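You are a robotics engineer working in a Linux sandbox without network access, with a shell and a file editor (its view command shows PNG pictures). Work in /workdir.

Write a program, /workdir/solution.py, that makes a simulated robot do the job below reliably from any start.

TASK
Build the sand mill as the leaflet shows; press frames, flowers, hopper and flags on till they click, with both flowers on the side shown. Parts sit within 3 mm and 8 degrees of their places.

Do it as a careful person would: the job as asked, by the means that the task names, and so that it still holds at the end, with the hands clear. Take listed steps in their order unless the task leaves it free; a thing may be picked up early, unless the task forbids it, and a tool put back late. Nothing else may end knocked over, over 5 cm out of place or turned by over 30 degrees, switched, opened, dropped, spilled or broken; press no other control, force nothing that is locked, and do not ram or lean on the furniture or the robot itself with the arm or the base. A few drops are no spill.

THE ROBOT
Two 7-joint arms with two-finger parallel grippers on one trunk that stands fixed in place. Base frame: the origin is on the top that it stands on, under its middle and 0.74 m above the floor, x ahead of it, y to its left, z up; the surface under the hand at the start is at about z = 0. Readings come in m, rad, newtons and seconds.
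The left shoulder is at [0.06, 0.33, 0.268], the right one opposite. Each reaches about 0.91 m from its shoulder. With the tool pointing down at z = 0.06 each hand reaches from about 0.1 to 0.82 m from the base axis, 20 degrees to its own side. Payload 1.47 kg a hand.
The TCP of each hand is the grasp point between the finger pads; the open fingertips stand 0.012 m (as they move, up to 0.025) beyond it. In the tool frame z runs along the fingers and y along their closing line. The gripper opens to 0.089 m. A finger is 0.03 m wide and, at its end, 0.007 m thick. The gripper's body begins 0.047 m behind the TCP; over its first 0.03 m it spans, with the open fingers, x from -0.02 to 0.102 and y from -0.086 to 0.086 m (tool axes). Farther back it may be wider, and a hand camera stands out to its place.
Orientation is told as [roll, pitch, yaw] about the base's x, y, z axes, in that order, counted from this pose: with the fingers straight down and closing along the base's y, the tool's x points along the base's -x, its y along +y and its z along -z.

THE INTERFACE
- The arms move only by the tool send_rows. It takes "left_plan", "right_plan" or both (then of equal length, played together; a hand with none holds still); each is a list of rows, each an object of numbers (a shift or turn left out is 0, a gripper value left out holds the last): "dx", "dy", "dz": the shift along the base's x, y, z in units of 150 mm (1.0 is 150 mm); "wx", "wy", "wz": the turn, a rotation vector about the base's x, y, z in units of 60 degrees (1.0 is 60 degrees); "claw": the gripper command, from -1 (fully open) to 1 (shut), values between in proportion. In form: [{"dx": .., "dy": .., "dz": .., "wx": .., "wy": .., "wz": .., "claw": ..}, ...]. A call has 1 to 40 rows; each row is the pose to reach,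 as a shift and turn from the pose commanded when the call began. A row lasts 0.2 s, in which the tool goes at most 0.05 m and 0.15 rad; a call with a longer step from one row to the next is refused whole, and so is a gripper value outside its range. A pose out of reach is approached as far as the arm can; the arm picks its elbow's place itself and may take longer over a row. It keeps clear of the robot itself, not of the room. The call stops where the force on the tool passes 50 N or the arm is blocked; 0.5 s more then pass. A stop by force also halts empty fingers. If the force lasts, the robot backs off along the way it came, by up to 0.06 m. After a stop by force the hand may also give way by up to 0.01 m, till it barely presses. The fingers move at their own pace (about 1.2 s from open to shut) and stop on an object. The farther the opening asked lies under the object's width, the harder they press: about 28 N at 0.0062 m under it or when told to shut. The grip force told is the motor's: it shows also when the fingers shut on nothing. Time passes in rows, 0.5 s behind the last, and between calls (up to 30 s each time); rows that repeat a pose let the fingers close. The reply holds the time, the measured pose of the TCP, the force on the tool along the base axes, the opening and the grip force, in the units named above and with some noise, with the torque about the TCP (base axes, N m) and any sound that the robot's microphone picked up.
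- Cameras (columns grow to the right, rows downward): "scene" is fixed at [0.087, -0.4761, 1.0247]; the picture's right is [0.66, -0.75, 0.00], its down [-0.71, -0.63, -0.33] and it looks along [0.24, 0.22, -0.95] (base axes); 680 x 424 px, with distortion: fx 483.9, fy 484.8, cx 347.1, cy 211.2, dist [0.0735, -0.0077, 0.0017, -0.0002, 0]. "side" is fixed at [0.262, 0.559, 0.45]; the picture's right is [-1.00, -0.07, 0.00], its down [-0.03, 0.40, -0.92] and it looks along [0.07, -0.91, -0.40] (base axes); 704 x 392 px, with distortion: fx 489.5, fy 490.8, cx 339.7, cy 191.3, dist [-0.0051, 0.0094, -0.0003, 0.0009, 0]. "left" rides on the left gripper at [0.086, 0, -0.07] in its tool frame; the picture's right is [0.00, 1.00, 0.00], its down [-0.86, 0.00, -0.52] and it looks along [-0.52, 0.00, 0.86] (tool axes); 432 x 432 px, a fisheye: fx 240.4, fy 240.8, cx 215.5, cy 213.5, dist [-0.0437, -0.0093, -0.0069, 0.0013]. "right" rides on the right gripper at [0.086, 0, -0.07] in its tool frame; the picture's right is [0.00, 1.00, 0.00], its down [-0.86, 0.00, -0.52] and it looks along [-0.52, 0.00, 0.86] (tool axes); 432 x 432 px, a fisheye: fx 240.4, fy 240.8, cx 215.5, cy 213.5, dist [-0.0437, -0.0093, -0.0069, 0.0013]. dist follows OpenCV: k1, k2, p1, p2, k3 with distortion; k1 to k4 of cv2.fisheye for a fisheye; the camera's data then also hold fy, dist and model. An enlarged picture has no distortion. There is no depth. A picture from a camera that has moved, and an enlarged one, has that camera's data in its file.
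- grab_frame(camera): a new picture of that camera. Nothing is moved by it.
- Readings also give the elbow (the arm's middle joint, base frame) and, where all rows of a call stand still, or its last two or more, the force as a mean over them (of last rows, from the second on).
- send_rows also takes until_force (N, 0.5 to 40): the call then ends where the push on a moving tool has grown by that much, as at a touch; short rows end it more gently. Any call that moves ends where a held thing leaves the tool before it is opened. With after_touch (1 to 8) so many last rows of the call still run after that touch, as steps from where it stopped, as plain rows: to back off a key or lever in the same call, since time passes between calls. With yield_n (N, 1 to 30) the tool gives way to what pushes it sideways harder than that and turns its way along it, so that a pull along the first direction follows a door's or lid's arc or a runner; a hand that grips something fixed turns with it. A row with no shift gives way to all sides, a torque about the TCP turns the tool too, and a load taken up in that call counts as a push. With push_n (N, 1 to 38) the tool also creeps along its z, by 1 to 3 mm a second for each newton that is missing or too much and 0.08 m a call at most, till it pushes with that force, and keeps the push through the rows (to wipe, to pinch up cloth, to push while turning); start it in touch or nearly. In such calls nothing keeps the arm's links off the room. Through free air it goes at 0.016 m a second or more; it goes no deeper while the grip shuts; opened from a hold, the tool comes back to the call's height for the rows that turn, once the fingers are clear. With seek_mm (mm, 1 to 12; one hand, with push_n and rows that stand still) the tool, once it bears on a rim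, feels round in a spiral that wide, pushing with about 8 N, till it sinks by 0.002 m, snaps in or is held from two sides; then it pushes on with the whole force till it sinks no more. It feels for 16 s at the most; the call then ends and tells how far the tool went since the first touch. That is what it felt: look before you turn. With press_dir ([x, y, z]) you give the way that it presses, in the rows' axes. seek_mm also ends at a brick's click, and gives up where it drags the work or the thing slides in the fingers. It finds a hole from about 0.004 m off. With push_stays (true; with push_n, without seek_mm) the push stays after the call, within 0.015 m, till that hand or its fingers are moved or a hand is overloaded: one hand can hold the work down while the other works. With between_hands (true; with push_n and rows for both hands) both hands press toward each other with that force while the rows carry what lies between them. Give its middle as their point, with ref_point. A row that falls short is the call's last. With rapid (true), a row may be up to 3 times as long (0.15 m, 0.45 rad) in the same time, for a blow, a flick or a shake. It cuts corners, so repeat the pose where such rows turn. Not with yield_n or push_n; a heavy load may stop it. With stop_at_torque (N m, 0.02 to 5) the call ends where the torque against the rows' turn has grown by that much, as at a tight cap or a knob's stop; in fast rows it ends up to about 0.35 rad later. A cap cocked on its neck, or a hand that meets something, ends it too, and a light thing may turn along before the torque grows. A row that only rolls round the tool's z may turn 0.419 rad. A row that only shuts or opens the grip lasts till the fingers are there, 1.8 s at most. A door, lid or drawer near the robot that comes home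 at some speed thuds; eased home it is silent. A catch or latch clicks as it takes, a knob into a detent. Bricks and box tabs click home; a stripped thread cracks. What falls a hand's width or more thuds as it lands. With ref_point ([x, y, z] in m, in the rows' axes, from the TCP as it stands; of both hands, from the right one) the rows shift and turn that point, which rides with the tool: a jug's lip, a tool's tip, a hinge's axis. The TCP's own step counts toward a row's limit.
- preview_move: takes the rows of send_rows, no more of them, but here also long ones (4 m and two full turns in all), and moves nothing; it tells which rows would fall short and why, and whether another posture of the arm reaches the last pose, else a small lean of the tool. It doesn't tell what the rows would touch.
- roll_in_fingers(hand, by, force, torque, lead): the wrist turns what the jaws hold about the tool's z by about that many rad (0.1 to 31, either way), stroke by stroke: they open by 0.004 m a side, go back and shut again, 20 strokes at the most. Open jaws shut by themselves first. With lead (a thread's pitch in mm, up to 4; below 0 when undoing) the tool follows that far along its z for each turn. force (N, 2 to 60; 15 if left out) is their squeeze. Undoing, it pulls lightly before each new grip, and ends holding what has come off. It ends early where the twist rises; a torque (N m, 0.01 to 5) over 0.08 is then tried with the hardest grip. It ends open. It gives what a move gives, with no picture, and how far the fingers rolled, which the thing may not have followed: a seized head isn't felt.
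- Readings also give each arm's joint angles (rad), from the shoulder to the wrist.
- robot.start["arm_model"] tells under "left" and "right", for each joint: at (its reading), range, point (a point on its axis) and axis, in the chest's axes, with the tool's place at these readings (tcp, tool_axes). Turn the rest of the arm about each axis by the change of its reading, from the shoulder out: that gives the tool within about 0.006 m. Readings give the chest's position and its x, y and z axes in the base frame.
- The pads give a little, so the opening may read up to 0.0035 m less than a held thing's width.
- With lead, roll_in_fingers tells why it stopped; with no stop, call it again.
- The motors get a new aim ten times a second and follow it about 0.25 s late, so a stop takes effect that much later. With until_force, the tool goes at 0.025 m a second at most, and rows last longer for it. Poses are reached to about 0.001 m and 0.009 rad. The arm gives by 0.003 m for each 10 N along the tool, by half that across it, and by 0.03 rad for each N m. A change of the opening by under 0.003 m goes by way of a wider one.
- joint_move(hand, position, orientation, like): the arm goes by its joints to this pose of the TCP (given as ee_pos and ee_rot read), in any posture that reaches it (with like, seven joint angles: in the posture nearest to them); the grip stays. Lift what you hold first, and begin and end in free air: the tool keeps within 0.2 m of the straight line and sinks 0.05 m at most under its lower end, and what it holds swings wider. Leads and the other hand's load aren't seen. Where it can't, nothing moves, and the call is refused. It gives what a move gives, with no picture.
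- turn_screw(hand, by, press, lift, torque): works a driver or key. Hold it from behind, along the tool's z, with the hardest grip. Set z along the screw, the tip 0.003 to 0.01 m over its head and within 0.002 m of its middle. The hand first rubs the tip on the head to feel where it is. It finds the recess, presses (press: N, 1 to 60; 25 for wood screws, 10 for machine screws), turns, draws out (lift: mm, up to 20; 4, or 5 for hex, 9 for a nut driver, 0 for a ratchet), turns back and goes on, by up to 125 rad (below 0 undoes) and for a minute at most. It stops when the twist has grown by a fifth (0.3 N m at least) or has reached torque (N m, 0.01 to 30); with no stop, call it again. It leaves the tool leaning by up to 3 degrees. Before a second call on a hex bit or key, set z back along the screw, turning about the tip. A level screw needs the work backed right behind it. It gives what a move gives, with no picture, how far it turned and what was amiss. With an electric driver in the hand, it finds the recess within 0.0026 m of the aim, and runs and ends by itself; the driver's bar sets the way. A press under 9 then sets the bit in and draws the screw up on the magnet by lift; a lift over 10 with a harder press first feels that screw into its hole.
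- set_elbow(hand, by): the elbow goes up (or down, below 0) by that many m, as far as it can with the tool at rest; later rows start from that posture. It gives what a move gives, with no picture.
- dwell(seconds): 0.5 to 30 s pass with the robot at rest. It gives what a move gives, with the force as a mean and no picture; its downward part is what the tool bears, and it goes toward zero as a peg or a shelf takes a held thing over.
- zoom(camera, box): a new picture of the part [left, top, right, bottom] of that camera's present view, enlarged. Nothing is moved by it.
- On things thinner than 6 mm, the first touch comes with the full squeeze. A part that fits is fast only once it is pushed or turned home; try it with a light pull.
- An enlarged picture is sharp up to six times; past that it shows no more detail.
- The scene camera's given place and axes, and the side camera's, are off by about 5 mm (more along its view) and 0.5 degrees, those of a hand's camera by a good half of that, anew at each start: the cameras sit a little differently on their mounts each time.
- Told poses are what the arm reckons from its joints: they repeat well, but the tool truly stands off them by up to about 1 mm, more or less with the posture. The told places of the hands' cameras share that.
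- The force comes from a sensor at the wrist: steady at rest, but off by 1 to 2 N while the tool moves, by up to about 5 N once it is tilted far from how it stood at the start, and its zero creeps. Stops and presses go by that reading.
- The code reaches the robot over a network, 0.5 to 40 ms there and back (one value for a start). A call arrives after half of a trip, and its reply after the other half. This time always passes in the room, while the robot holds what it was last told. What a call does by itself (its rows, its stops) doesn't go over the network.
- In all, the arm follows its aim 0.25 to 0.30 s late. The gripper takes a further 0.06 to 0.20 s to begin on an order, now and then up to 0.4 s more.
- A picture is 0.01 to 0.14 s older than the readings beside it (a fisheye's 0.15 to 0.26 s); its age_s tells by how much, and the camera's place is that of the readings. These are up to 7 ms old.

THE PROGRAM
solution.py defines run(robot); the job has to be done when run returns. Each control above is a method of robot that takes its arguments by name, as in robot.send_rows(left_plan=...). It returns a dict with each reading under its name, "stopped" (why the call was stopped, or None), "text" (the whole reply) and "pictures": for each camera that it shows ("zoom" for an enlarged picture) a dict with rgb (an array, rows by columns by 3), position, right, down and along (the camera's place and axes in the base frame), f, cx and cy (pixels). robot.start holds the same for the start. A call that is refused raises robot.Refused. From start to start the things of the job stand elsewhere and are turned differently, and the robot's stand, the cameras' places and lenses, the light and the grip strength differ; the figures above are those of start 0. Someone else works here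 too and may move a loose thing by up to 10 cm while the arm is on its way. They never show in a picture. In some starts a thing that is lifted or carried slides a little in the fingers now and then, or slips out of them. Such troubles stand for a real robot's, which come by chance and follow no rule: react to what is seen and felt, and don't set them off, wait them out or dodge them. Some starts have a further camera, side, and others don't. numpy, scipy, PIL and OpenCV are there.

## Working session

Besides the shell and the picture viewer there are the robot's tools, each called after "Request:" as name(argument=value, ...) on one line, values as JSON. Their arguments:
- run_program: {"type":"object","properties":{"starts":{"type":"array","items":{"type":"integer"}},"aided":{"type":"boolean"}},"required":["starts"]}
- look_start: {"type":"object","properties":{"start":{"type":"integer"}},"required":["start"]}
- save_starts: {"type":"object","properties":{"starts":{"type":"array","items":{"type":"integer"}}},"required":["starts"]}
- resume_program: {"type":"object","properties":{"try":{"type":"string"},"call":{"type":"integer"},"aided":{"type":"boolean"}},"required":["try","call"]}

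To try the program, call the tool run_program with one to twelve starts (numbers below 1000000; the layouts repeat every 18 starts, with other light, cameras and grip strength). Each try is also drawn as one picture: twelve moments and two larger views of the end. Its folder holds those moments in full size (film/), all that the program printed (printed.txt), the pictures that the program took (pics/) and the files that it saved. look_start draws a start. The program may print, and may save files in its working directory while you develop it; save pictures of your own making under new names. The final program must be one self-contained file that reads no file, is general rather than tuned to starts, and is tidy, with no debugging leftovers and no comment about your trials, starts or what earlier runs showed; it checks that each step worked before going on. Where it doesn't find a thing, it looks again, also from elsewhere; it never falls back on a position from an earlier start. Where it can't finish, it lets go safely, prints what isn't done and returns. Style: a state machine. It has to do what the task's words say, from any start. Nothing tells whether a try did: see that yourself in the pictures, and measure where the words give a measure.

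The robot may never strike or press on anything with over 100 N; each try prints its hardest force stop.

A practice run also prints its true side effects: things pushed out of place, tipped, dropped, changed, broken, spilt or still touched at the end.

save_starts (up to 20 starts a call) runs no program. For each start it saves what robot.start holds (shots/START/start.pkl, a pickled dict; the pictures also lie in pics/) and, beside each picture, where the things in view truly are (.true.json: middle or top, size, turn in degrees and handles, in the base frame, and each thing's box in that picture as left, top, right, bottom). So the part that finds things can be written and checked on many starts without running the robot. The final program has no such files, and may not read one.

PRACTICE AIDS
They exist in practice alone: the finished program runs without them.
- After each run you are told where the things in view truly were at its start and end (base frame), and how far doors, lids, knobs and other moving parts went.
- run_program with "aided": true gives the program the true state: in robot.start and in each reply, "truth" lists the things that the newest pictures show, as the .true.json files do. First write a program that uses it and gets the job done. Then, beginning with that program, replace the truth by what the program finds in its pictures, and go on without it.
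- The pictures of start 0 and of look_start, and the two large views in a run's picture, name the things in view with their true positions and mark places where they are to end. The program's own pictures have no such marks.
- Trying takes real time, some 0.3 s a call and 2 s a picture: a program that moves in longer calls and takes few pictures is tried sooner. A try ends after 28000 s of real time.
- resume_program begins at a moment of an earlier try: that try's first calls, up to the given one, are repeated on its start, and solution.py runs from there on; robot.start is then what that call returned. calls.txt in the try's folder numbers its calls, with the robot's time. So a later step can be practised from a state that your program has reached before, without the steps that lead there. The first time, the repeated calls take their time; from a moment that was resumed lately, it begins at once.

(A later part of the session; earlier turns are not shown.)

```bash
cd /workdir && cat src/d_view.py src/e_arm.py
```

```text
# ---------------------------------------------------------------------------
# Pictures, and fitting the parts' edges to them
# ---------------------------------------------------------------------------

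HUES = {  # from, to (degrees) and least saturation
    "wood": (18, 42, 0.26), "green": (100, 150, 0.25), "teal": (152, 200, 0.27), "blue": (204, 246, 0.27),
    "purple": (252, 296, 0.22), "pink": (312, 347, 0.3), "red": (347, 374, 0.42),
    "orange": (14, 31, 0.66), "yellow": (39, 64, 0.6)}
COLOURS = ["other", "dark", "white"] + list(HUES)
WOOD = np.array([159.0, 125.0, 86.0])


class Camera:
    """What is learnt about a camera: how it sits off its told place, and its white balance."""

    sigma = (3, 3, 3, 0.35, 0.35, 0.35)

    def __init__(self):
        self.error = np.eye(4)
        self.gains = np.ones(3)

    def nudge(self, change):
        self.error = self.error @ change


class View:
    """A picture with its camera, and the grippers (triangles) and arms (balls) that may hide things in it."""

    def __init__(self, picture, camera, triangles=NOTHING.triangles, balls=np.zeros((0, 4))):
        self.camera, self.triangles, self.balls = camera, triangles, balls
        axes = np.c_[picture["right"], picture["down"], picture["along"]]
        self.told = pose(picture["position"], Rotation.from_matrix(axes).as_matrix())
        self.sigma = (0.3, 0.3, 0.3, 0.06, 0.06, 0.06)
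        self.focal = np.array([picture["f"], picture.get("fy", picture["f"])])
        self.centre = np.array([picture["cx"], picture["cy"]])
        self.model, self.dist = picture.get("model"), picture.get("dist")
        self.rgb = np.asarray(picture["rgb"])
        self.smooth = cv2.GaussianBlur(np.sqrt(self.rgb.astype(np.float32) * 255), (0, 0), 0.8)
        self.size = np.array(self.rgb.shape[1::-1])
        self.gains, self._labels = camera.gains, None

    def nudge(self, change):
        self.told = self.told @ change

    @property
    def pose(self):
        return self.told @ self.camera.error

    @property
    def eye(self):
        return self.pose[:3, 3]

    @property
    def labels(self):
        """For each pixel, its index in COLOURS."""
        if self._labels is None:
            rgb = cv2.GaussianBlur(self.rgb.astype(np.float32), (0, 0), 0.7) * np.float32(self.gains / 255)
            h, s, v = cv2.split(cv2.cvtColor(rgb, cv2.COLOR_RGB2HSV))
            labels = np.zeros(h.shape, np.uint8)
            labels[(s < 0.2) & (v > 0.55)] = COLOURS.index("white")
            for name, (low, high, least) in HUES.items():
                labels[((h - low) % 360 < high - low) & (s > least)] = COLOURS.index(name)
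            labels[(h > 43) & (h < 64) & (s > 0.4)] = COLOURS.index("yellow")
            labels[(v < 0.07) | ((v < 0.3) & (s * v < 0.07))] = COLOURS.index("dark")
            self._labels = labels
        return self._labels

    def balance(self):
        """Set the camera's white balance by the table's wood."""
        pixels = self.project(lattice(np.arange(0, 0.6, 0.01), np.arange(-0.7, 0.7, 0.01), [0]))
        u, v = pixels[self.inside(pixels)].astype(int).T
        rgb = cv2.GaussianBlur(self.rgb, (0, 0), 1)[v, u] + 1.0
        wood = rgb[np.linalg.norm(rgb / rgb.sum(1, keepdims=True) - WOOD / WOOD.sum(), axis=1) < 0.07]
        if len(wood) > 200:
            self.gains, self._labels = WOOD / np.median(wood, 0), None
            self.camera.gains = self.gains

    def mask(self, colour):
        return self.labels == COLOURS.index(colour)

    def project(self, points, rim=1.04):
        x, y, z = np.moveaxis(apply(inv(self.pose), points), -1, 0)
        if self.model == "fisheye":
            r = np.hypot(x, y) + 1e-12
            angle = np.minimum(np.arctan2(r, z), 1.4)
            scale = angle * np.polyval([*self.dist[::-1], 1], angle ** 2) / r
            scale = np.where(angle < rim, scale, 100 / r)
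            x, y = x * scale, y * scale
        else:
            x, y = x / np.maximum(z, 1e-3), y / np.maximum(z, 1e-3)
            if self.dist is not None:
                k1, k2, p1, p2, k3 = self.dist
                r2 = np.minimum(x * x + y * y, 1.5)
                scale = np.polyval([k3, k2, k1, 1], r2) + 2 * (p1 * y + p2 * x)
                x, y = x * scale + p2 * r2, y * scale + p1 * r2
        return np.stack([x, y], -1) * self.focal + self.centre

    def inside(self, pixels, border=0):
        return ((pixels >= border) & (pixels <= self.size - 1 - border)).all(-1)

    def read(self, image, points, outside=0):
        """The image's values where the points show."""
        pixels = self.project(points)
        u, v = np.moveaxis(np.clip(np.round(pixels), 0, self.size - 1).astype(int), -1, 0)
        return np.where(self.inside(pixels), image[v, u], outside)

    def shows(self, points, triangles=NOTHING.triangles):
        """Which points lie in the picture, hidden neither by the robot nor by the triangles."""
        eye = self.eye
        rays, centres = points - eye, self.balls[:, :3] - eye
        share = np.clip(rays @ centres.T / (rays ** 2).sum(1)[:, None], 0, 1)
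        clear = (np.linalg.norm(share[..., None] * rays[:, None] - centres, axis=2) > self.balls[:, 3]).all(1)
        clear &= self.inside(self.project(points), 4)
        clear[clear] = ~hidden(points[clear], eye, np.concatenate([triangles, self.triangles]))
        return clear

    def silhouette(self, triangles):
        a, b, c = np.moveaxis(triangles - self.eye, 1, 0)
        corners = self.project(triangles[(np.cross(b, a) * c).sum(1) > 0])
        image = np.zeros(self.rgb.shape[:2], np.uint8)
        for t in np.round(corners[(np.abs(corners) < 4000).all((1, 2))] * 16).astype(np.int32):
            cv2.fillConvexPoly(image, t, 1, shift=4)
        return image


class Matches:
    """The visible edge points of some parts in a view, and the picture's edges across each."""

    def __init__(self, view, body, cover, reach):
        eye = view.eye
        rows = []
        for kind, T in body.pieces:
            points, ways = apply(T, kind.edge_points), kind.edge_ways @ T[:3, :3].T
            a, b = np.einsum("nkj,nj->kn", ways[:, 1:], unit(eye - points))
            outline = a * b < 0
            crease = ((ways[:, 1] * ways[:, 2]).sum(1) < 0.6) & (np.maximum(a, b) > 0.1)
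            colour = np.full(len(points), COLOURS.index(kind.colour))
            rows.append(np.c_[points, ways[:, 0], ways[:, 1] + ways[:, 2], outline, colour][outline | crease])
        rows = np.concatenate(rows)
        rows = rows[view.shows(rows[:, :3], cover)]
        self.points = rows[:, :3]
        if len(rows):
            self._search(view, rows[:, 3:6], rows[:, 6:9], rows[:, 9:10] > 0, rows[:, 10:], reach)

    def _search(self, view, tangents, outwards, outline, colour, reach):
        pixels = view.project(self.points)
        slopes = np.stack([view.project(self.points + 1e-5 * a) - pixels for a in np.eye(3)], 2) / 1e-5
        along = unit(np.einsum("nij,nj->ni", slopes, tangents))
        across = along[:, ::-1] * [-1, 1]
        across[np.einsum("ni,nij,nj->n", across, slopes, outwards) < 0] *= -1
        self.slopes = np.einsum("ni,nij->nj", across, slopes)
        self.scale = np.linalg.norm(self.slopes, axis=1)
        span = int(np.clip(2.5 * reach * np.median(self.scale), 4, 40))
        steps = np.arange(-span - 2, span + 3)
        grid = (pixels[:, None] + across[:, None] * steps[:, None]).astype(np.float32)
        profile = sum(cv2.remap(view.smooth, grid + np.float32(side * along[:, None]), None, cv2.INTER_CUBIC,
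                                borderMode=cv2.BORDER_REPLICATE) for side in (-1.5, 0, 1.5)) / 3
        change = np.linalg.norm(profile[:, 2:] - profile[:, :-2], axis=2)
        before, here, after = change[:, :-2], change[:, 1:-1], change[:, 2:]
        peak = (here > before) & (here >= after) & (here > 5)
        own = cv2.remap(view.labels, grid, None, cv2.INTER_NEAREST) == colour
        inner, outer = own[:, :-4] | own[:, 1:-3], own[:, 4:]
        fitting = np.where(outline, inner * (1 - 0.55 * outer), 0.7 * (inner | outer))
        self.offsets = steps[2:-2] + peak * 0.5 * (before - after) / np.minimum(before - 2 * here + after, -1e-6)
        self.weights = peak * here / (here + 15) * np.maximum(fitting, 0.12)

    def pull(self, guess, reach):
        """Where the nearest edges lie (pixels across), how sure each is, and its weight in a fit."""
        width = np.maximum(0.75, reach * self.scale)
        near = self.weights * np.exp(-0.5 * ((self.offsets - guess[:, None]) / width[:, None]) ** 2)
        total = near.sum(1) + 1e-9
        sure = total / (total + 0.08)
        return (near * self.offsets).sum(1) / total, sure, sure / width ** 2 / max(6, len(sure) / 40)

    def jacobian(self, frame):
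        """Pixels across for each shift and turn of the points in that frame."""
        R = frame[:3, :3]
        return np.c_[self.slopes @ R, np.cross(self.points - frame[:3, 3], self.slopes) @ R]


class Body:
    """Pieces (kind, pose) that move as one in a fit.

    sigma tells how far they may be off (mm and degrees) along and about the axes of the frame.
    After a fit, score is the share of their visible edge that the pictures confirm.
    """

    def __init__(self, pieces, sigma, frame=None):
        self.pieces, self.sigma = list(pieces), sigma
        kind, T = self.pieces[0]
        self.frame = pose(apply(T, kind.middle)) if frame is None else frame
        self.score, self.points = 0.0, 0

    @property
    def pose(self):
        return self.pieces[0][1]

    def nudge(self, change):
        motion = self.frame @ change @ inv(self.frame)
        self.pieces = [(kind, motion @ T) for kind, T in self.pieces]
        self.frame = self.frame @ change


def triangles_of(pieces):
    return np.concatenate([NOTHING.triangles] + [apply(T, kind.mesh.triangles) for kind, T in pieces])


def fit(bodies, views, others=(), reach=2.5 * MM, cameras=()):
    """Move the bodies (and the cameras' mounts, if given) till their edges lie on those of the views.

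    The other pieces only hide things.
    """
    views = [copy.copy(view) for view in views if view.labels is not None]
    unknowns = [*bodies, *views, *cameras]
    column = {id(thing): slice(6 * i, 6 * i + 6) for i, thing in enumerate(unknowns)}
    sigma = np.maximum([thing.sigma for thing in unknowns], 1e-3) * np.repeat([MM, DEG], 3)
    stiffness, state = sigma.ravel() ** -2.0, np.zeros(sigma.size)
    for width in np.geomspace(reach, 0.25 * MM, 2 + int(math.log2(reach / (0.25 * MM)))):
        cover = triangles_of([piece for body in bodies for piece in body.pieces] + list(others))
        terms = []
        for body, view in itertools.product(bodies, views):
            matches = Matches(view, body, cover, width)
            if len(matches.points):
                J = np.zeros((len(matches.points), sigma.size))
                J[:, column[id(body)]] = matches.jacobian(body.frame)
                for thing in (view, view.camera):
                    if id(thing) in column:
                        J[:, column[id(thing)]] = -matches.jacobian(view.pose)
                terms.append((body, matches, J))
        step = np.zeros(sigma.size)
        for _ in range(8):
            normal, target = np.diag(stiffness), -stiffness * state
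            for _, matches, J in terms:
                offsets, _, weights = matches.pull(J @ step, width)
                normal += J.T @ (J * weights[:, None])
                target += J.T @ (weights * offsets)
            step = np.linalg.solve(normal, target)
        state += step
        for thing, change in zip(unknowns, step.reshape(-1, 6)):
            thing.nudge(pose(change[:3]) @ turn(change[3:]))
    for body in bodies:
        sure = np.concatenate([[]] + [m.pull(J @ step, width)[1] for b, m, J in terms if b is body])
        body.score, body.points = sure.sum() / (len(sure) + 4), len(sure)


# ---------------------------------------------------------------------------
# The robot's shape and kinematics
# ---------------------------------------------------------------------------

WIDE_OPEN = 88.8 * MM
PAD_HALF, PAD_LENGTH = 15 * MM, 36 * MM
# Boxes in mm (x, y and z, each from and to). A finger's count from its pad's tip, the others from the TCP.
FINGER_BOXES = np.array([(-15, 15, 0, 7, -38, 0), (-9, 9, 0, 12, -38, -10), (-15, 15, 3, 19, -54, -38),
                         (-10, 10, 10, 34, -69, -48)])
PALM_BOXES = np.array([(-22, 22, -53, 53, -77, -47), (-32, 32, -53, 53, -110, -77), (-39, 39, -50, 50, -150, -110),
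                       (66, 104, -16, 16, -100, -58), (30, 80, -6, 6, -120, -85)])
JOINT_GIVE = np.array([0.8, 0.8, 1.2, 1.4, 1.4, 1.2, 1.2]) * 1e-3   # rad for each N m
# Balls in the base frame (centre and radius) that hold the stand between the arms.
TRUNK_BALLS = np.array([(0, 0, 0.02, 0.055), (0, 0, 0.06, 0.055), (0, 0, 0.1, 0.045), (0.045, 0, 0.105, 0.04),
                        *((-0.015 - 0.012 * i, 0, 0.14 + 0.04 * i, 0.035) for i in range(16))])


def tip_reach(width):
    """How far the fingertips stand beyond the TCP: their linkage swings on an arc."""
    return math.sqrt((55 * MM) ** 2 - (width / 2 - 8.9 * MM) ** 2) - 30 * MM


def gripper_boxes(width):
    """The gripper at that opening as boxes in the tool frame: n x 3 axes x (from, to)."""
    finger = FINGER_BOXES.reshape(-1, 3, 2) * MM + np.array([0, width / 2, tip_reach(width)])[:, None]
    other = finger.copy()
    other[:, 1] = -finger[:, 1, ::-1]
    links = np.array([(-10, 10), (-42, 42), (-85, -44)]) * MM + np.outer(EY, (-width / 2, width / 2))
    return np.concatenate([finger, other, [links], PALM_BOXES.reshape(-1, 3, 2) * MM])


def box_corners(boxes):
    return np.array([corner for box in boxes for corner in itertools.product(*box)])


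def box_triangles(boxes, margin=0.0):
    return np.concatenate([
        prism(oblong(*(np.ptp(box[:2], axis=1) / 2 + margin)) + box[:2].mean(1), box[2, 0] - margin,
              box[2, 1] + margin).triangles for box in boxes])


def box_balls(boxes, size):
    """Balls that fill the boxes, one for each cell of about that size."""
    balls = []
    for box in boxes:
        cells = np.ceil(np.ptp(box, axis=1) / size - 1e-6).astype(int)
        side = np.ptp(box, axis=1) / cells
        centres = box[:, 0] + (np.indices(cells).reshape(3, -1).T + 0.5) * side
        balls.append(np.c_[centres, np.full(len(centres), 0.42 * norm(side))])
    return np.concatenate(balls)


def box_distance(boxes, points):
    """For each point, the distance to the nearest box (below 0 inside)."""
    beyond = np.abs(points[:, None] - boxes.mean(2)) - np.ptp(boxes, axis=2) / 2
    return (np.linalg.norm(np.maximum(beyond, 0), axis=2) + np.minimum(beyond.max(2), 0)).min(1)


def balls_at(T, balls):
    """The balls at one pose or at many."""
    centres = balls[:, :3] @ T[..., :3, :3].swapaxes(-1, -2) + T[..., None, :3, 3]
    return np.concatenate([centres, np.broadcast_to(balls[:, 3:], centres[..., :1].shape)], -1)


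def ball_gaps(a, b):
    """The gaps between two sets of balls: ... x len(a) x len(b)."""
    p, q = a[..., :3], b[..., :3].swapaxes(-1, -2)
    squares = (p * p).sum(-1, keepdims=True) + (q * q).sum(-2, keepdims=True) - 2 * p @ q
    return np.sqrt(np.abs(squares)) - a[..., None, 3] - b[..., None, :, 3]


class Arm:
    """One arm's kinematics. Postures are arrays of seven angles, and may come many at once."""

    def __init__(self, model, chest):
        self.known = np.array(model["at"])
        self.limits = np.array(model["range"])
        self.points = apply(chest, model["point"])
        self.axes = unit(np.array(model["axis"]) @ chest[:3, :3].T)
        self.tool = chest @ pose(model["tcp"], Rotation.from_matrix(np.array(model["tool_axes"]).T).as_matrix())
        self.shoulder, self.mirror = self.points[1], np.sign(self.axes[0, 2])
        self._crosses = np.array([np.cross(np.eye(3), axis) for axis in self.axes])
        self._wrap_in_balls()

    def _wrap_in_balls(self):
        shoulder, upper, elbow, wrist, flange = self.points[[1, 2, 3, 5, 6]]
        rise, side, out, across = unit(upper - shoulder), *self.axes[[1, 3, 5]] * self.mirror
        fore = self.axes[4] * np.sign(self.axes[4] @ (wrist - elbow))
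        along = self.tool[:3, 2]
        balls = [(0, shoulder * [1, 1, 0] - 0.025 * EZ, 0.07)]
        balls += [(0, shoulder * [1, 1, share], 0.055) for share in np.linspace(0.15, 1, 7)]
        balls += [(1, shoulder + side * d, 0.06) for d in (0.04, 0.08)]
        balls += [(2, shoulder + rise * a + side * d, 0.056) for a, d in ((0.06, 0.075), (0.12, 0.045), (0.18, 0.005))]
        balls += [(3, upper - 0.06 * rise, 0.054), (3, elbow, 0.056), (3, elbow - 0.06 * out, 0.056)]
        balls += [(4, (elbow + wrist - 0.24 * fore) / 2 - 0.06 * out, 0.052), (4, wrist - 0.23 * fore - 0.025 * out, 0.052)]
        balls += [(5, wrist - fore * a - across * d, r) for a, d, r in (
            (0.19, 0, 0.045), (0.145, 0.005, 0.04), (0.1, 0.035, 0.037), (0.05, 0.06, 0.04), (0, 0.055, 0.046))]
        balls += [(6, wrist, 0.05), (6, (wrist + flange - 0.095 * along) / 2, 0.047)]
        balls += [(6, flange - along * a, 0.046) for a in (0.02, 0.055, 0.09)]
        self.links = np.array([link for link, _, _ in balls])
        self.centres = np.array([[*centre, 1] for _, centre, _ in balls])
        self.radii = np.array([radius for _, _, radius in balls])

    def motions(self, postures):
        """How the foot and each link have moved from the known posture: ... x 8 x 4 x 4."""
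        angles = (np.asarray(postures) - self.known)[..., None, None]
        joints = np.zeros(angles.shape[:-2] + (4, 4))
        joints[..., :3, :3] = np.sin(angles) * self._crosses + (1 - np.cos(angles)) * (self._crosses @ self._crosses)
        joints[..., :3, 3] = -np.einsum("...ij,...j->...i", joints[..., :3, :3], self.points)
        joints += np.eye(4)
        chain = [np.broadcast_to(np.eye(4), joints[..., 0, :, :].shape)]
        for i in range(7):
            chain.append(chain[-1] @ joints[..., i, :, :])
        return np.stack(chain, -3)

    def tool_at(self, postures):
        return self.motions(postures)[..., 7, :, :] @ self.tool

    def balls(self, postures):
        centres = np.einsum("...ij,...j->...i", self.motions(postures)[..., self.links, :, :], self.centres)
        centres[..., 3] = self.radii
        return centres

    def twists(self, links):
        """How the tool shifts and turns with each joint: ... x 7 x 6."""
        joints, tcp = links[..., :7, :3, :], (links[..., 7:, :, :] @ self.tool)[..., :3, 3]
        axes = (joints[..., :3] @ self.axes[..., None])[..., 0]
        points = (joints[..., :3] @ self.points[..., None])[..., 0] + joints[..., 3]
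        return np.concatenate([np.cross(axes, tcp - points), axes], -1)

    def give(self, posture, force, lever):
        """The shift and turn by which the tool yields to a force that acts so far from the TCP."""
        links = self.motions(posture)
        J, along = self.twists(links), (links[7] @ self.tool)[:3, 2]
        wrench = np.r_[force, np.cross(lever, force)]
        yielding = J.T @ (JOINT_GIVE * (J @ wrench)) + wrench * np.repeat([0.17 * MM, 0.022], 3)
        return yielding[:3] + 0.11 * MM * along * (along @ force), yielding[3:]

    def solve(self, goals, seeds, elbow_freedom=1.0):
        """Postures near the seeds that reach the goals, and which of them do so within the joints' ranges."""
        q = np.array(seeds, float)
        freedom = np.array([1, 1, elbow_freedom, 1, 1, 1, 1])
        for _ in range(14):
            links = self.motions(q)
            tools = links[:, 7] @ self.tool
            miss = np.c_[goals[..., :3, 3] - tools[:, :3, 3],
                         0.3 * rotvec(goals[..., :3, :3] @ tools[:, :3, :3].swapaxes(1, 2))]
            if np.abs(miss).max() < 1e-4:
                break
            J = self.twists(links) * np.repeat([1, 0.3], 3) * freedom[:, None]
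            step = (J @ np.linalg.solve(J.swapaxes(1, 2) @ J + 1e-4 * np.eye(6), miss[..., None]))[..., 0] * freedom
            q += step / np.maximum(1, np.abs(step).max(1, keepdims=True) / 0.7)
        q[:, ::2] = wrap(q[:, ::2])
        within = ((q > self.limits[:, 0] + 0.1) & (q < self.limits[:, 1] - 0.1)).all(1)
        return q, within & (np.abs(miss).max(1) < 1e-3)

    def follow(self, posture, poses):
        """The postures that rows through these poses lead to, or None if the arm cannot follow them."""
        path = [np.asarray(posture)]
        for T in poses:
            q, good = self.solve(T, path[-1:])
            if not good[0] or np.abs(q[0] - path[-1]).max() > 0.45:
                return None
            path.append(q[0])

    def strain(self, q):
        """How awkward postures are."""
        spare = np.minimum(q - self.limits[:, 0], self.limits[:, 1] - q)
        straight_wrist = np.maximum(0, 0.45 - np.abs(q[..., 5]))
        return (0.8 * np.abs(q[..., 2]) + 0.25 * np.abs(q[..., 4]) + 0.08 * np.abs(q[..., 6]) + 3 * straight_wrist
                + 3 * np.maximum(0, 0.35 - spare).sum(-1) + 1.5 * np.maximum(0, 1.1 - q[..., 3]))

    def postures(self, goal):
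        """The different postures that reach the goal, the easiest first."""
        bearing = heading(goal[:3, 3] - 0.2 * goal[:3, 2] - self.shoulder) * self.mirror
        seeds = np.array([(bearing - 0.7 * elbow, 0, elbow, 2, roll, 1.2, 0)
                          for elbow in (0, -0.7, 0.7) for roll in (0, -1.6, 1.6)])
        left_over = rotvec(self.tool_at(seeds)[:, :3, :3].swapaxes(1, 2) @ goal[:3, :3])[:, 2]
        seeds[:, 6] = left_over * np.sign(self.axes[6] @ self.tool[:3, 2])
        q, good = self.solve(goal, seeds, elbow_freedom=0.15)
        q = q[good]
        q = q[np.argsort(self.strain(q))]
        return [p for i, p in enumerate(q) if not (np.abs(q[:i] - p).max(1, initial=0) < 0.3).any()]
```

```bash
cd /workdir && cat src/f_hand.py src/g_find.py
```

```text
# ---------------------------------------------------------------------------
# Driving the robot
# ---------------------------------------------------------------------------

class Trouble(Exception):
    """A step did not go as planned."""


class Hand:
    """One arm with its gripper and camera."""

    def __init__(self, rig, name):
        self.rig, self.name = rig, name
        start = rig.robot.start
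        self.arm = Arm(start["arm_model"][name], pose(start["chest position"], np.array(start["chest axes"]).T))
        self.camera = Camera()
        self.lens = View(start["pictures"][name], self.camera)
        self.mount = inv(self.pose) @ self.lens.told
        self.aim = self.pose
        self.load, self.hold = None, np.eye(4)   # the part in the fingers, and its pose in the tool frame

    def reading(self, what):
        return np.array(self.rig.readings[f"{self.name}_{what}"], float)

    @property
    def pose(self):
        return pose(self.reading("ee_pos"), Rotation.from_euler("xyz", self.reading("ee_rot")).as_matrix()) @ TOOL_DOWN

    @property
    def posture(self):
        return self.reading("joint angles")

    @property
    def width(self):
        return float(np.clip(self.reading("width"), 0, WIDE_OPEN))

    @property
    def force(self):
        return self.reading("wrist_force")

    def tool_balls(self):
        """Balls that hold the gripper and its load, in the tool frame."""
        balls = box_balls(gripper_boxes(self.width), 36 * MM)
        if self.load:
            skin = apply(self.hold, self.load.kind.skin)
            balls = np.r_[balls, [(*point, 10 * MM) for point in skin[spread(skin, 20 * MM)]]]
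        return balls

    def balls(self, postures):
        tool = balls_at(self.arm.tool_at(postures), self.tool_balls())
        return np.concatenate([self.arm.balls(postures), tool], -2)

    def looking(self, target, azimuth, elevation, distance):
        """The tool's pose that lets the camera look at the target along that bearing."""
        along = (turn(EZ * azimuth) @ turn(EY * elevation))[:3, 0]
        right = turn(EZ * azimuth)[:3, 1]
        return pose(target - along * distance, np.c_[right, np.cross(along, right), along]) @ inv(self.mount)

    def view_from(self, tool):
        """What the camera's geometry would be with the tool at that pose."""
        view = copy.copy(self.lens)
        view.told = tool @ self.mount
        return view

    def rows(self, poses, width=None, **options):
        """Send the poses as rows. Tells why they were stopped, or None."""
        plan = []
        for T in poses:
            by, vector = gap(self.aim, T)
            plan.append(dict(zip(("dx", "dy", "dz", "wx", "wy", "wz"), np.r_[by / 0.15, vector / (60 * DEG)].tolist())))
            if width is not None:
                plan[-1]["claw"] = float(np.clip(1 - 2 * width / WIDE_OPEN, -1, 1))
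        stopped = self.rig.call("send_rows", **{f"{self.name}_plan": plan}, **options)["stopped"]
        if stopped and "on the row's line" in stopped:
            way = gap(self.aim, poses[-1])[0]
            self.aim = moved(self.aim, way * (gap(self.aim, self.pose)[0] @ way) / (way @ way + 1e-12))
        else:
            self.aim = self.pose if stopped or "push_n" in options else poses[-1]
        return stopped

    def glide(self, *goals, step=25 * MM, width=None, **options):
        """Go in straight lines through the goals. Tells why it was stopped, or None."""
        poses = [T for A, B in zip((self.aim, *goals), goals) for T in line(A, B, step, 0.13)]
        for i in range(0, len(poses), 40):
            stopped = self.rows(poses[i:i + 40], width, **options)
            if stopped:
                return stopped
        return None

    def push(self, way, force, step=1.5 * MM):
        """Go along the way till the push has grown by that force. Tells whether it did."""
        return bool(self.glide(moved(self.aim, way), step=step, until_force=force))

    def grip(self, width):
        self.rows([self.aim] * 2, width)

    def jump(self, posture, goal=None):
        """Go by the joints to a posture."""
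        goal = self.arm.tool_at(posture) if goal is None else goal
        angles = Rotation.from_matrix((goal @ TOOL_DOWN)[:3, :3]).as_euler("xyz")
        reply = self.rig.call("joint_move", hand=self.name, position=goal[:3, 3].tolist(),
                              orientation=angles.tolist(), like=np.asarray(posture).tolist())
        self.aim = self.pose if reply["stopped"] else goal
        if reply["stopped"]:
            raise Trouble(f"the {self.name} arm was stopped: {reply['stopped']}")


class Rig:
    """The robot: its newest readings, its hands and its cameras."""

    def __init__(self, robot):
        self.robot = robot
        self.readings = dict(robot.start)
        self.clicks = 0
        self.at_rest = True
        self.hands = [Hand(self, "left"), Hand(self, "right")]

    def other(self, hand):
        return self.hands[hand is self.hands[0]]

    def call(self, control, **arguments):
        try:
            reply = getattr(self.robot, control)(**arguments)
        except self.robot.Refused as refusal:
            raise Trouble(f"{control} was refused: {refusal}") from None
        self.readings.update(reply)
        self.clicks += bool(re.search(r"heard.*(snap|click)", reply["text"]))
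        self.at_rest = control in ("dwell", "zoom", "grab_frame")
        return reply

    def view(self, picture, camera):
        grippers = [apply(hand.pose, box_triangles(gripper_boxes(hand.width)[:-2 if hand.camera is camera else None], 1 * MM))
                    for hand in self.hands]
        balls = [hand.arm.balls(hand.posture) for hand in self.hands]
        return View(picture, camera, np.concatenate(grippers), np.concatenate(balls + [TRUNK_BALLS]))

    def picture(self, control, **arguments):
        if not self.at_rest:
            self.call("dwell", seconds=0.5)
        return next(iter(self.call(control, **arguments)["pictures"].values()))

    def wide_view(self, hand):
        return self.view(self.picture("grab_frame", camera=hand.name), hand.camera)

    def close_view(self, hand, points, margin=8 * MM):
        """An enlarged view of the points from a hand's camera, or None if it does not look their way."""
        lens = hand.view_from(hand.pose)
        rays = apply(inv(lens.pose), points)
        rays = rays[unit(rays)[:, 2] > math.cos(50 * DEG)]
        if len(rays) < 0.4 * len(points):
            return None
        slopes = rays[:, :2] / rays[:, 2:]
        middle, half = (slopes.min(0) + slopes.max(0)) / 2, np.ptp(slopes, axis=0).max() / 2 + margin / rays[:, 2].mean()
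        ends = lens.project(apply(lens.pose, [(*(middle + (0, side * half)), 1) for side in (-1, 1)]), rim=np.inf)
        box = np.clip([ends[:, 0].mean() - 12, ends[0, 1], ends[:, 0].mean() + 12, ends[1, 1] + 1], 0, lens.size[0])
        return self.view(self.picture("zoom", camera=hand.name, box=box.astype(int).tolist()), hand.camera)


# ---------------------------------------------------------------------------
# Finding parts in wide views: by colour, then by outline, then by edges
# ---------------------------------------------------------------------------

CELL = 8 * MM
VOLUME = lattice(np.arange(-0.2, 0.8, CELL), np.arange(-0.96, 0.8, CELL), np.arange(CELL / 2, 0.32, CELL))


def grown(mask, pixels):
    disc = cv2.getStructuringElement(cv2.MORPH_ELLIPSE, (2 * pixels + 1,) * 2)
    return cv2.dilate(mask.astype(np.uint8), disc) > 0


def laid_down(kind, T):
    """The nearest pose in which the part lies still on the table."""
    vector = min((swing(T[:3, :3] @ twin.T @ rest[2, :3], EZ) for rest in kind.rests
                  for twin in (kind.twins if kind.folds else turn(EZ * (heading(rest[2]) - heading(T[2])))[None])[:, :3, :3]),
                 key=norm)
    laid = turn(vector, apply(T, kind.middle)) @ T
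    return moved(laid, -EZ * apply(laid, kind.corners)[:, 2].min())


def body_of(part, slack=3):
    """A part as a body for a fit. If it seems to lie on the table it is kept there."""
    laid = laid_down(part.kind, part.pose)
    off = np.abs(apply(laid, part.kind.corners) - apply(part.pose, part.kind.corners)).max()
    if off < (15 if part.kind is BASE else 1.5 if part.kind is FLAG else 4) * MM:
        return Body([(part.kind, laid)], (slack, slack, 0.2, 0.1, 0.1, slack))
    return Body([part.piece], (slack,) * 6)


class Patch:
    """What a view shows round a point, in cells: 1 for a kind's colour, -1 for background, 0 where it can't tell."""

    HALF = 36

    def __init__(self, view, image, point, kind):
        self.eye = view.eye
        along = unit(point - self.eye)
        axes = turn(swing(EZ, along))[:3, :3]
        cell = max(2.6 * MM, kind.radius / 18) / norm(point - self.eye)
        steps = (np.arange(-self.HALF, self.HALF, 0.5) + 0.25) * cell
        fine = view.read(image, self.eye + lattice(steps, steps, [1])[:, :, 0] @ axes.T)
        self.values = np.pad(cv2.resize(fine.astype(np.float32), None, fx=0.5, fy=0.5)[1:-1, 1:-1], 1)
        self.lens = axes / (cell, cell, 1)
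        self.skin = kind.skin[spread(kind.skin, kind.radius / 18)].astype(np.float32)

    def covered(self, poses):
        maps = (poses[:, :3, :3].swapaxes(1, 2) @ self.lens).astype(np.float32)
        rays = self.skin @ maps + ((poses[:, None, :3, 3] - self.eye) @ self.lens).astype(np.float32)
        u, v = (np.clip(rays[..., i] / rays[..., 2] + self.HALF, 0, 2 * self.HALF - 1).astype(np.int32) for i in (0, 1))
        cells = np.zeros((len(poses), *self.values.shape), bool)
        cells[np.arange(len(poses))[:, None], u, v] = True
        return cells

    def gain(self, poses):
        return self.covered(poses).reshape(len(poses), -1) @ self.values.ravel()

    def match(self, T):
        """The cells that speak for the pose, and all that speak."""
        cells = self.covered(T[None])[0]
        inside, around = self.values[cells], self.values[grown(cells, 5) & ~grown(cells, 1)]
        return np.array([inside.clip(0).sum(), np.abs(inside).clip(0.1).sum() + around.clip(0).sum()])


def outline_match(patches, T):
    """How well the pose explains the patches, from 0 to 1."""
    support, total = sum((patch.match(T) for patch in patches), np.array([0, 1]))
    return support / total


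def outline_poses(kind, point, patches, support):
    """Different poses near the point, on something up to that high, that fill the patches well; the best first."""
    def placed(rests, values):
        tilts = Rotation.from_rotvec(values[:, 3:] * (1, 1, 0)) * Rotation.from_rotvec(values[:, 3:] * EZ)
        T = rests.copy()
        T[:, :3, :3] = tilts.as_matrix() @ rests[:, :3, :3]
        T[:, :2, 3] = values[:, :2] - T[:, :2, :3] @ kind.middle
        T[:, 2, 3] = values[:, 2] - (T[:, 2, :3] @ kind.corners.T).min(1)
        return T

    rests = np.array([turn(EZ * yaw * DEG) @ rest for rest in kind.rests
                      for yaw in range(0, 360 // (kind.folds or 12) if abs(rest[2, 2]) > 0.99 else 360, 20)])
    values = np.zeros((len(rests), 6))   # x, y, the height of its lowest point, two tilts and the yaw
    values[:, :3] = point - placed(rests, values)[:, :3] @ np.r_[kind.middle, 1]
    for keep, size in ((32, 14), (20, 9), (14, 6), (10, 4), (8, 2.5), (8, 1.5)):
        brood = 400 // len(rests)
        noise = RANDOM.normal(size=(len(rests), brood, 6)) * size * (MM, MM, 0.7 * MM, 0.6 * DEG, 0.6 * DEG, DEG)
        noise *= np.linspace(0, 1, brood)[:, None] ** 0.5
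        tried = values[:, None] + noise
        tried[..., 2] = tried[..., 2].clip(0, support)
        poses = placed(np.repeat(rests, brood, 0), tried.reshape(-1, 6))
        gains = sum(patch.gain(poses) for patch in patches).reshape(-1, brood)
        gains = gains - np.abs(gains) * 0.15 * np.linalg.norm(tried[..., 3:5], axis=2)
        order = np.argsort(-gains.max(1))[:keep]
        rests, values = rests[order], tried[order, gains.argmax(1)[order]]
    poses = []
    for T in placed(rests, values):
        if all(kind.miss(T, other)[1] > 18 * DEG for other in poses):
            poses.append(T)
    return poses[:3]


def best_fit(kind, guesses, views, others, slack=4):
    """Of some rough poses, the one whose edges fit the views best, as a fitted body."""
    def merit(body):
        sunk = max(0, -apply(body.pose, kind.corners)[:, 2].min() - 2 * MM)
        upside_down = body.pose[2, 2] < -0.9
        return (body.score - 0.3 - sunk / (20 * MM) - 0.08 * upside_down) * body.points

    bodies = [body_of(Part(kind, T), slack) for T in guesses]
    for body in bodies:
        fit([body], views, others, reach=3 * MM)
    DEBUG.append([(int(math.acos(np.clip(b.pose[2,2],-1,1))/DEG), round(float(b.score),2), b.points) for b in bodies])
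    return max(bodies, key=merit)


def near(parts, point, distance=0.08):
    return [part.piece for part in parts if norm(part.middle - point) < part.kind.radius + distance]


class Finder:
    """Finds parts in some wide views of a still scene. What has been found no longer counts as evidence."""

    def __init__(self, views, region, close_views=lambda points: []):
        self.views, self.region, self.close_views = views, region, close_views
        self.found = []
        self.taken = [np.zeros(view.labels.shape, bool) for view in views]
        indices = [np.arange(view.labels.size, dtype=np.int32).reshape(view.labels.shape) for view in views]
        self.pixels = [view.read(image, VOLUME) for view, image in zip(views, indices)]
        self.bare = self.count(~grown(~view.mask("wood"), 2) for view in views)

    def count(self, masks):
        """For each cell of the volume, in how many of the views' masks it shows."""
        return sum(mask.ravel()[pixels].astype(np.int8) for mask, pixels in zip(masks, self.pixels))

    def note(self, part):
        self.found.append(part)
        for view, taken in zip(self.views, self.taken):
            taken |= grown(view.silhouette(triangles_of([part.piece])), 2)

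    def seeds(self, kind):
        """Points where the views agree on a patch of the kind's colour, the likeliest first."""
        votes = self.count(grown(self.own(view, kind), 2) for view in self.views)
        votes = (2 * votes - 2 - 5 * self.bare).clip(0).astype(np.float32) * self.region
        plan = votes.max(2)
        blobs = ndimage.gaussian_filter(plan, 0.45 * kind.radius / CELL)
        blobs -= 1.3 * ndimage.gaussian_filter(plan, 0.9 * kind.radius / CELL)
        peaks = np.argwhere((blobs == ndimage.maximum_filter(blobs, 5)) & (blobs > 0.04))
        for i, j in sorted(peaks, key=lambda peak: -blobs[tuple(peak)])[:8]:
            window = np.s_[max(0, i - 3):i + 4, max(0, j - 3):j + 4]
            yield np.average(VOLUME[window].reshape(-1, 3), 0, votes[window].ravel() ** 4 + 1e-6)

    def own(self, view, kind):
        """Where the view shows that kind's colour, other than as a fringe or on parts found so far."""
        alike = {"red": ("red", "pink", "orange"), "yellow": ("yellow", "pink")}.get(kind.colour, [kind.colour])
        known = grown(view.silhouette(triangles_of(p.piece for p in self.found if p.kind.colour in alike)), 2)
        return ndimage.binary_opening(view.mask(kind.colour), np.ones((2, 2))) & ~known

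    def evidence(self, kind, point):
        """The views that show most of the kind's colour round the point, and their patches."""
        patches = {}
        for view, taken in zip(self.views, self.taken):
            own, wood = self.own(view, kind), view.mask("wood")
            fringe = grown(own, 1) & ~own
            background = np.where(wood | view.mask("other"), 1.0, 0.15) * ~(own | fringe | taken)
            patches[view] = Patch(view, own + 0.5 * (fringe & ~wood) - background, point, kind)
        amounts = {view: patch.values[24:-24, 24:-24].clip(0).sum() for view, patch in patches.items()}
        views = sorted(filter(amounts.get, patches), key=lambda view: -amounts[view] / norm(view.eye - point) ** 3)[:4]
        return views, [patches[view] for view in views]

    def confirms(self, part):
        return outline_match(self.evidence(part.kind, part.middle)[1], part.pose) > 0.5

    def find(self, kind):
        """One more part of that kind, or None."""
        candidates = []
        for point in self.seeds(kind):
            views, patches = self.evidence(kind, point)
            if len(views) >= 2:
                under = [part.skin[np.linalg.norm(part.skin - point, axis=1) < kind.radius, 2] for part in self.found]
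                guesses = outline_poses(kind, point, patches, max(np.concatenate([[24 * MM], *under])))
                candidates.append((outline_match(patches, guesses[0]), guesses, views, patches, point))
                if candidates[-1][0] > 0.85:
                    break
        for match, guesses, views, patches, point in sorted(candidates, key=lambda candidate: -candidate[0])[:3]:
            if match > 0.45:
                close = self.close_views(apply(guesses[0], kind.corners))
                body = best_fit(kind, guesses, close + views[:4 - len(close)], near(self.found, point))
                DEBUG.append((round(float(match), 2), round(float(outline_match(patches, body.pose)), 2)))
                if body.score > 0.45 and body.score + outline_match(patches, body.pose) > 1.1:
                    self.note(Part(kind, body.pose))
                    return self.found[-1]
        return None

    def clutter(self, overview, low, high):
        """Points on the hull of all else that stands on the table between two corners."""
        filled = (self.bare == 0) & (self.count(self.taken) == 0) & (sum(pixels > 0 for pixels in self.pixels) > 0)
        filled &= ~overview.read(~grown(~overview.mask("wood"), 6), VOLUME).astype(bool)
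        filled &= ((VOLUME[..., :2] > low) & (VOLUME[..., :2] < high)).all(-1)
        filled[..., 0] = ndimage.binary_opening(filled[..., 0], np.ones((3, 3)))
        for k in range(1, filled.shape[2]):
            filled[..., k] &= grown(filled[..., k - 1], 1 - k % 2)
        return VOLUME[filled & ~ndimage.binary_erosion(filled, border_value=1)]


DEBUG = []
```

```bash
cd /workdir && cat src/h_world.py src/i_move.py x/e10.py x/dev.py x/mk.sh
```

```text
# ---------------------------------------------------------------------------
# What stands where
# ---------------------------------------------------------------------------

def best_run(values):
    """First and last index of the run of values with the greatest sum."""
    sums = np.r_[0, np.cumsum(values)]
    end = int(np.argmax(sums - np.minimum.accumulate(sums)))
    return int(np.argmin(sums[:end + 1])), end - 1


def table_corners(views):
    """The least and the greatest x and y of the table's top."""
    xs, ys = np.arange(-0.4, 1.0, 4 * MM), np.arange(-1.3, 1.3, 4 * MM)
    labels = np.array([view.read(view.labels, lattice(xs, ys, [0])[:, :, 0], COLOURS.index("dark")) for view in views])
    wood, wall = ((labels == COLOURS.index(name)).sum(0) for name in ("wood", "other"))
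    votes = (wood - wall) / np.maximum(wood + wall, 1) - 0.1
    near, far = np.searchsorted(xs, (0.1, 0.6))
    for _ in range(2):
        right, left = best_run(votes[near:far].sum(0))
        near, far = best_run(votes[:, right:left].sum(1))
    return np.array([xs[near], ys[right]]), np.array([xs[far], ys[left]])


class World:
    """The table, with walls at its right and far edges, and the things on it."""

    def __init__(self, views):
        for view in views:
            view.balance()
        self.low, self.high = table_corners(views)
        self.ground = 0.29   # all below is taken as filled until it has been looked at
        self.parts = []
        self.mill = []   # the base, and the parts that are on it
        self.clutter = np.zeros((0, 3))

    def points(self, without=()):
        return np.concatenate([self.clutter] + [part.skin for part in self.parts if part not in without])

    def region(self, feet):
        """The cells of the volume where parts may be."""
        region = VOLUME[..., 2] < 0.11
        for part in self.mill:
            region |= np.linalg.norm(VOLUME - part.middle, axis=-1) < 0.1
        for foot in feet:
            region &= np.linalg.norm(VOLUME[..., :2] - foot[:2], axis=-1) > 0.07
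        return region & ((VOLUME[..., :2] > self.low) & (VOLUME[..., :2] < (self.high[0], 0.55))).all(-1)

    def wall_gaps(self, points):
        return np.minimum(points[..., 1] - self.low[1], self.high[0] - points[..., 0])


# ---------------------------------------------------------------------------
# Free ways for the arms
# ---------------------------------------------------------------------------

JOINT_LEVERS = np.array([0.5, 0.55, 0.45, 0.45, 0.25, 0.28, 0.1])   # about how far each joint swings things


class Space:
    """The room that one arm has, as things stand now."""

    def __init__(self, world, hand, avoid=np.zeros((0, 4))):
        self.world, self.hand, self.arm = world, hand, hand.arm
        points = world.points(without=[h.load for h in hand.rig.hands])
        self.things = cKDTree(np.r_[points[spread(points, 7 * MM)], [-EZ]])
        self.avoid = np.r_[TRUNK_BALLS, avoid]
        self.tool = hand.tool_balls()

    def spare(self, postures, at_work=False):
        """For each posture, the least gap beyond the margins. At work the gripper may be near things."""
        links = np.r_[self.arm.links, np.full(len(self.tool), 7)]
        balls = np.concatenate([self.arm.balls(postures), balls_at(self.arm.tool_at(postures), self.tool)], 1)
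        outer = balls[:, (links >= 3) & (links < (7 if at_work else 8))]
        centres, radii = outer[..., :3], outer[..., 3]
        upper = balls[:, links == 2]
        gaps = [self.world.wall_gaps(centres) - radii - (12 if at_work else 22) * MM,
                self.world.wall_gaps(upper[..., :3]) - upper[..., 3] - 8 * MM,
                centres[..., 2] - radii - self.world.ground - 15 * MM,
                self.things.query(centres, distance_upper_bound=0.085)[0] - radii - 14 * MM,
                ball_gaps(balls[:, links >= 2], self.avoid).min(2) - 20 * MM,
                ball_gaps(balls[:, links >= 5], balls[:, links <= 2]).min(2) - (32 if at_work else 25) * MM,
                ball_gaps(balls[:, links == 7], balls[:, (links == 3) | (links == 4)]).min(2) - 20 * MM]
        return np.concatenate(gaps, 1).min(1)

    def passable(self, a, b, allowances):
        """Whether the straight way between two postures is free. At its ends it may be as tight as allowed."""
        length = norm((b - a) * JOINT_LEVERS)
        along = np.linspace(0, length, 2 + int(length / 0.015))
        least = sum(allowance * np.clip(1.3 - d / 0.08, 0, 1) for allowance, d in zip(allowances, (along, length - along)))
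        postures = np.linspace(a, b, len(along))
        return all((self.spare(postures[part]) >= least[part]).all() for part in (slice(None, None, 5), slice(None)))

    def route(self, goal):
        """Postures to pass on a free way to the goal posture, or None."""
        ends = np.array([self.hand.posture, goal])
        allowances = np.minimum(self.spare(ends) - 2 * MM, 0)
        if self.passable(*ends, allowances):
            return [goal]
        nodes = np.r_[ends, self.byways(ends)]
        allowances = np.r_[allowances, np.zeros(len(nodes) - 2)]
        lengths = np.linalg.norm((nodes[:, None] - nodes) * JOINT_LEVERS, axis=2) + 0.12
        lengths[0, 1] = lengths[1, 0] = 0
        free = set()
        for _ in range(1200):
            before = dijkstra(lengths, indices=0, return_predecessors=True)[1]
            way = [1]
            while way[0] > 0:
                way.insert(0, before[way[0]])
            if way[0] < 0:
                break
            for i, j in zip(way, way[1:]):
                if (i, j) not in free and not self.passable(nodes[i], nodes[j], allowances[[i, j]]):
                    lengths[i, j] = lengths[j, i] = 0
                    for k in {i, j} - {0, 1}:
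                        lengths[k] *= 1.1
                    break
                free.add((i, j))
            else:
                return list(nodes[way[1:]])
        return None

    def byways(self, ends):
        """Free postures above, behind and between two postures."""
        tools = self.arm.tool_at(ends)
        raised = [(moved(T @ shift(z=-back), EZ * rise), q) for T, q in zip(tools, ends)
                  for back in (0, 0.05, 0.12) for rise in (0.02, 0.07, 0.14, 0.24)]
        postures, good = self.arm.solve(*map(np.array, zip(*raised)))
        spreads = np.linspace(0.02, 0.4, 500)[:, None] / np.maximum(JOINT_LEVERS, 0.3)
        scattered = ends[0] + RANDOM.random((500, 1)) * (ends[1] - ends[0]) + RANDOM.normal(size=(500, 7)) * spreads
        scattered = np.clip(scattered, self.arm.limits[:, 0] + 0.15, self.arm.limits[:, 1] - 0.15)
        postures = np.r_[postures[good], scattered]
        places = self.arm.tool_at(postures)[:, :3, 3]
        postures = postures[(self.spare(postures) > 5 * MM) & (places[:, 0] > self.world.low[0]) & (places[:, 2] < 0.6)]
        return np.r_[postures[:60], RANDOM.permutation(postures[60:])[:60]]

    def work(self, poses):
        """The easiest postures in which rows lead through the poses, or None."""
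        rows = [T for A, B in zip(poses, poses[1:]) for T in line(A, B, 0.03, 0.2)]
        for posture in self.arm.postures(poses[0]):
            if self.spare(posture[None], at_work=True)[0] > 0:
                path = self.arm.follow(posture, rows)
                if path is not None and self.spare(path, at_work=True).min() > 0:
                    return path
        return None


def travel(world, hand, posture, goal=None):
    """Take a hand round everything to a posture, or to the goal pose in about that posture."""
    other = hand.rig.other(hand)
    route = Space(world, hand, other.balls(other.posture)).route(posture)
    if route is None:
        raise Trouble(f"no free way for the {hand.name} arm")
    while route:
        tools = hand.arm.tool_at(np.linspace(hand.posture, route[0], 9))[:, :3, 3]
        bulge = np.linalg.norm(tools - np.linspace(tools[0], tools[-1], 9), axis=1).max()
        if bulge > 0.12 or tools[[0, -1], 2].min() - tools[:, 2].min() > 0.03:
            route.insert(0, (hand.posture + route[0]) / 2)
        else:
            hand.jump(route.pop(0), None if route else goal)


def run(robot):
    rig=Rig(robot);L,R=rig.hands
    scene=Camera();V0=[h.lens for h in rig.hands]+[View(robot.start['pictures']['scene'],scene)]
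    W=World(V0);log('table',W.low,W.high)
    D=[]
    def shot(h,cam=None):
        p=rig.picture('grab_frame',camera=cam or h.name);D.append((cam or h.name,p,[(g.posture,g.pose,g.width) for g in rig.hands]))
    def visit(h,T):
        o=rig.other(h);S=Space(W,h,o.balls(o.posture))
        for q in h.arm.postures(T):
            if S.spare(q[None])[0]>0:
                try: travel(W,h,q,T);return True
                except Trouble as e: log('TROUBLE',e)
        return False
    for h in rig.hands:
        if h.pose[2,3]<.35: h.glide(moved(h.aim,EZ*(.35-h.pose[2,3])))
    visit(L,L.looking(np.array([.3,.25,0]),-20*DEG,70*DEG,.48))
    mid=(W.low[1]+.35)/2
    for h,ys in((R,np.linspace(mid,W.low[1]+.12,4)),(L,np.linspace(.3,mid+.05,4))):
        m=h.arm.mirror
        for y,(x,azs) in zip(ys,[(.2,(150,120,180)),(.4,(10,40,-20)),(.18,(-140,-170,-110)),(.38,(-60,-90,-30))] if h is R else [(.4,(0,30,-30)),(.2,(-150,180,-120)),(.2,(140,110,170)),(.38,(50,80,20))]):
            if any(visit(h,h.looking(np.array([x,y,0]),az*m*DEG,el*DEG,.46/math.sin(el*DEG))) for az in azs for el in(72,62)): shot(h)
            else: log('NO STATION',h.name,y)
        shot(h,'scene')
    pickle.dump((robot.start,D),open('D.pkl','wb'))
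    rig.call('zoom',camera='left',box=[100,100,332,332])
# ---- dev harness: logging, picture dumps, resume support
import builtins, pickle, time as _time, os
_f=open('out.txt','w')
_t0=_time.time()
def log(*a): builtins.print(*a,file=_f,flush=True)
def P3(T): return '(%s | %s)'%(' '.join('%.1f'%v for v in T[:3,3]/MM),' '.join('%.1f'%v for v in Rotation.from_matrix(T[:3,:3]).as_euler('xyz',degrees=True)))
def D3(A,B):
    d=gap(A,B);return '[%s | %s]'%(' '.join('%.2f'%v for v in d[0]/MM),' '.join('%.2f'%v for v in d[1]/DEG))
import warnings;warnings.filterwarnings('ignore',message='Gimbal')
_call=Rig.call;_N=[0];_last=[_time.time()]
def _logged(self,control,**k):
    t=_time.time();cpu=t-_last[0]
    try: r=_call(self,control,**k)
    except Trouble as e:
        log('   REFUSED',control,e);raise
    _N[0]+=1;_last[0]=_time.time()
    h=k.get('hand') or ('left' if 'left_plan' in k else 'right' if 'right_plan' in k else None)
    s=f"   #{_N[0]} t={self.readings['clock']} cpu {cpu:.1f} {control} {h or k.get('camera','')} "+' '.join(f'{a}={b}' for a,b in k.items() if a in('until_force','push_n','seek_mm','yield_n','push_stays'))
    if h:
        H=self.hands[h=='right']
        s+=f" {P3(H.pose@TOOL_DOWN)} F{r[h+'_wrist_force']} M{r[h+'_moment']} w{r[h+'_width']*1000:.1f}/{r[h+'_finger_force']:.0f}"
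        s+=" q["+' '.join('%.2f'%a for a in H.posture)+"]"
        if control=='joint_move': s+=f" dq {np.abs(H.posture-k['like']).max():.2f}"
    ex=[l for l in r['text'].split('\n') if l and not l.startswith(('left_','right_','chest','clock','left joints','right joints','truth'))] if control not in('zoom','grab_frame') else []
    if control!='dwell' or ex: log(s,*ex)
    return r
Rig.call=_logged
_fit=fit;_K=[0]
def fit(bodies,views,others=(),**k):
    before=[b.pose for b in bodies];t=_time.time()
    _fit(bodies,views,others,**k);_K[0]+=1
    for b,T in zip(bodies,before): log(f'  fit{_K[0]}',b.pieces[0][0].name,'score %.2f n %d'%(b.score,b.points),P3(b.pose),'moved',D3(T,b.pose),'%.1fs'%(_time.time()-t))
    ims=[];cover=triangles_of([p for b in bodies for p in b.pieces]+list(others))
    for v in (getattr(_fit,'views',None) or views)[:4]:
        im=v.rgb.copy()
        for b in bodies:
            for u in v.project(Matches(v,b,cover,.001).points): cv2.circle(im,tuple(np.round(u*16).astype(int).tolist()),6,(255,0,255),-1,cv2.LINE_AA,4)
        ims.append(cv2.resize(im,(432,432)))
    if ims: cv2.imwrite(f'fit{_K[0]:03d}.jpg',np.concatenate(ims,1)[...,::-1])
cat src/[a-z]_*.py | sed 's/^    unknowns = \[\*bodies/    _fit.views = views\n&/' > solution.py; cat x/dev.py x/armmodel.py x/man.py x/$1.py >> solution.py; python3 -c "import ast;ast.parse(open('solution.py').read())"
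```

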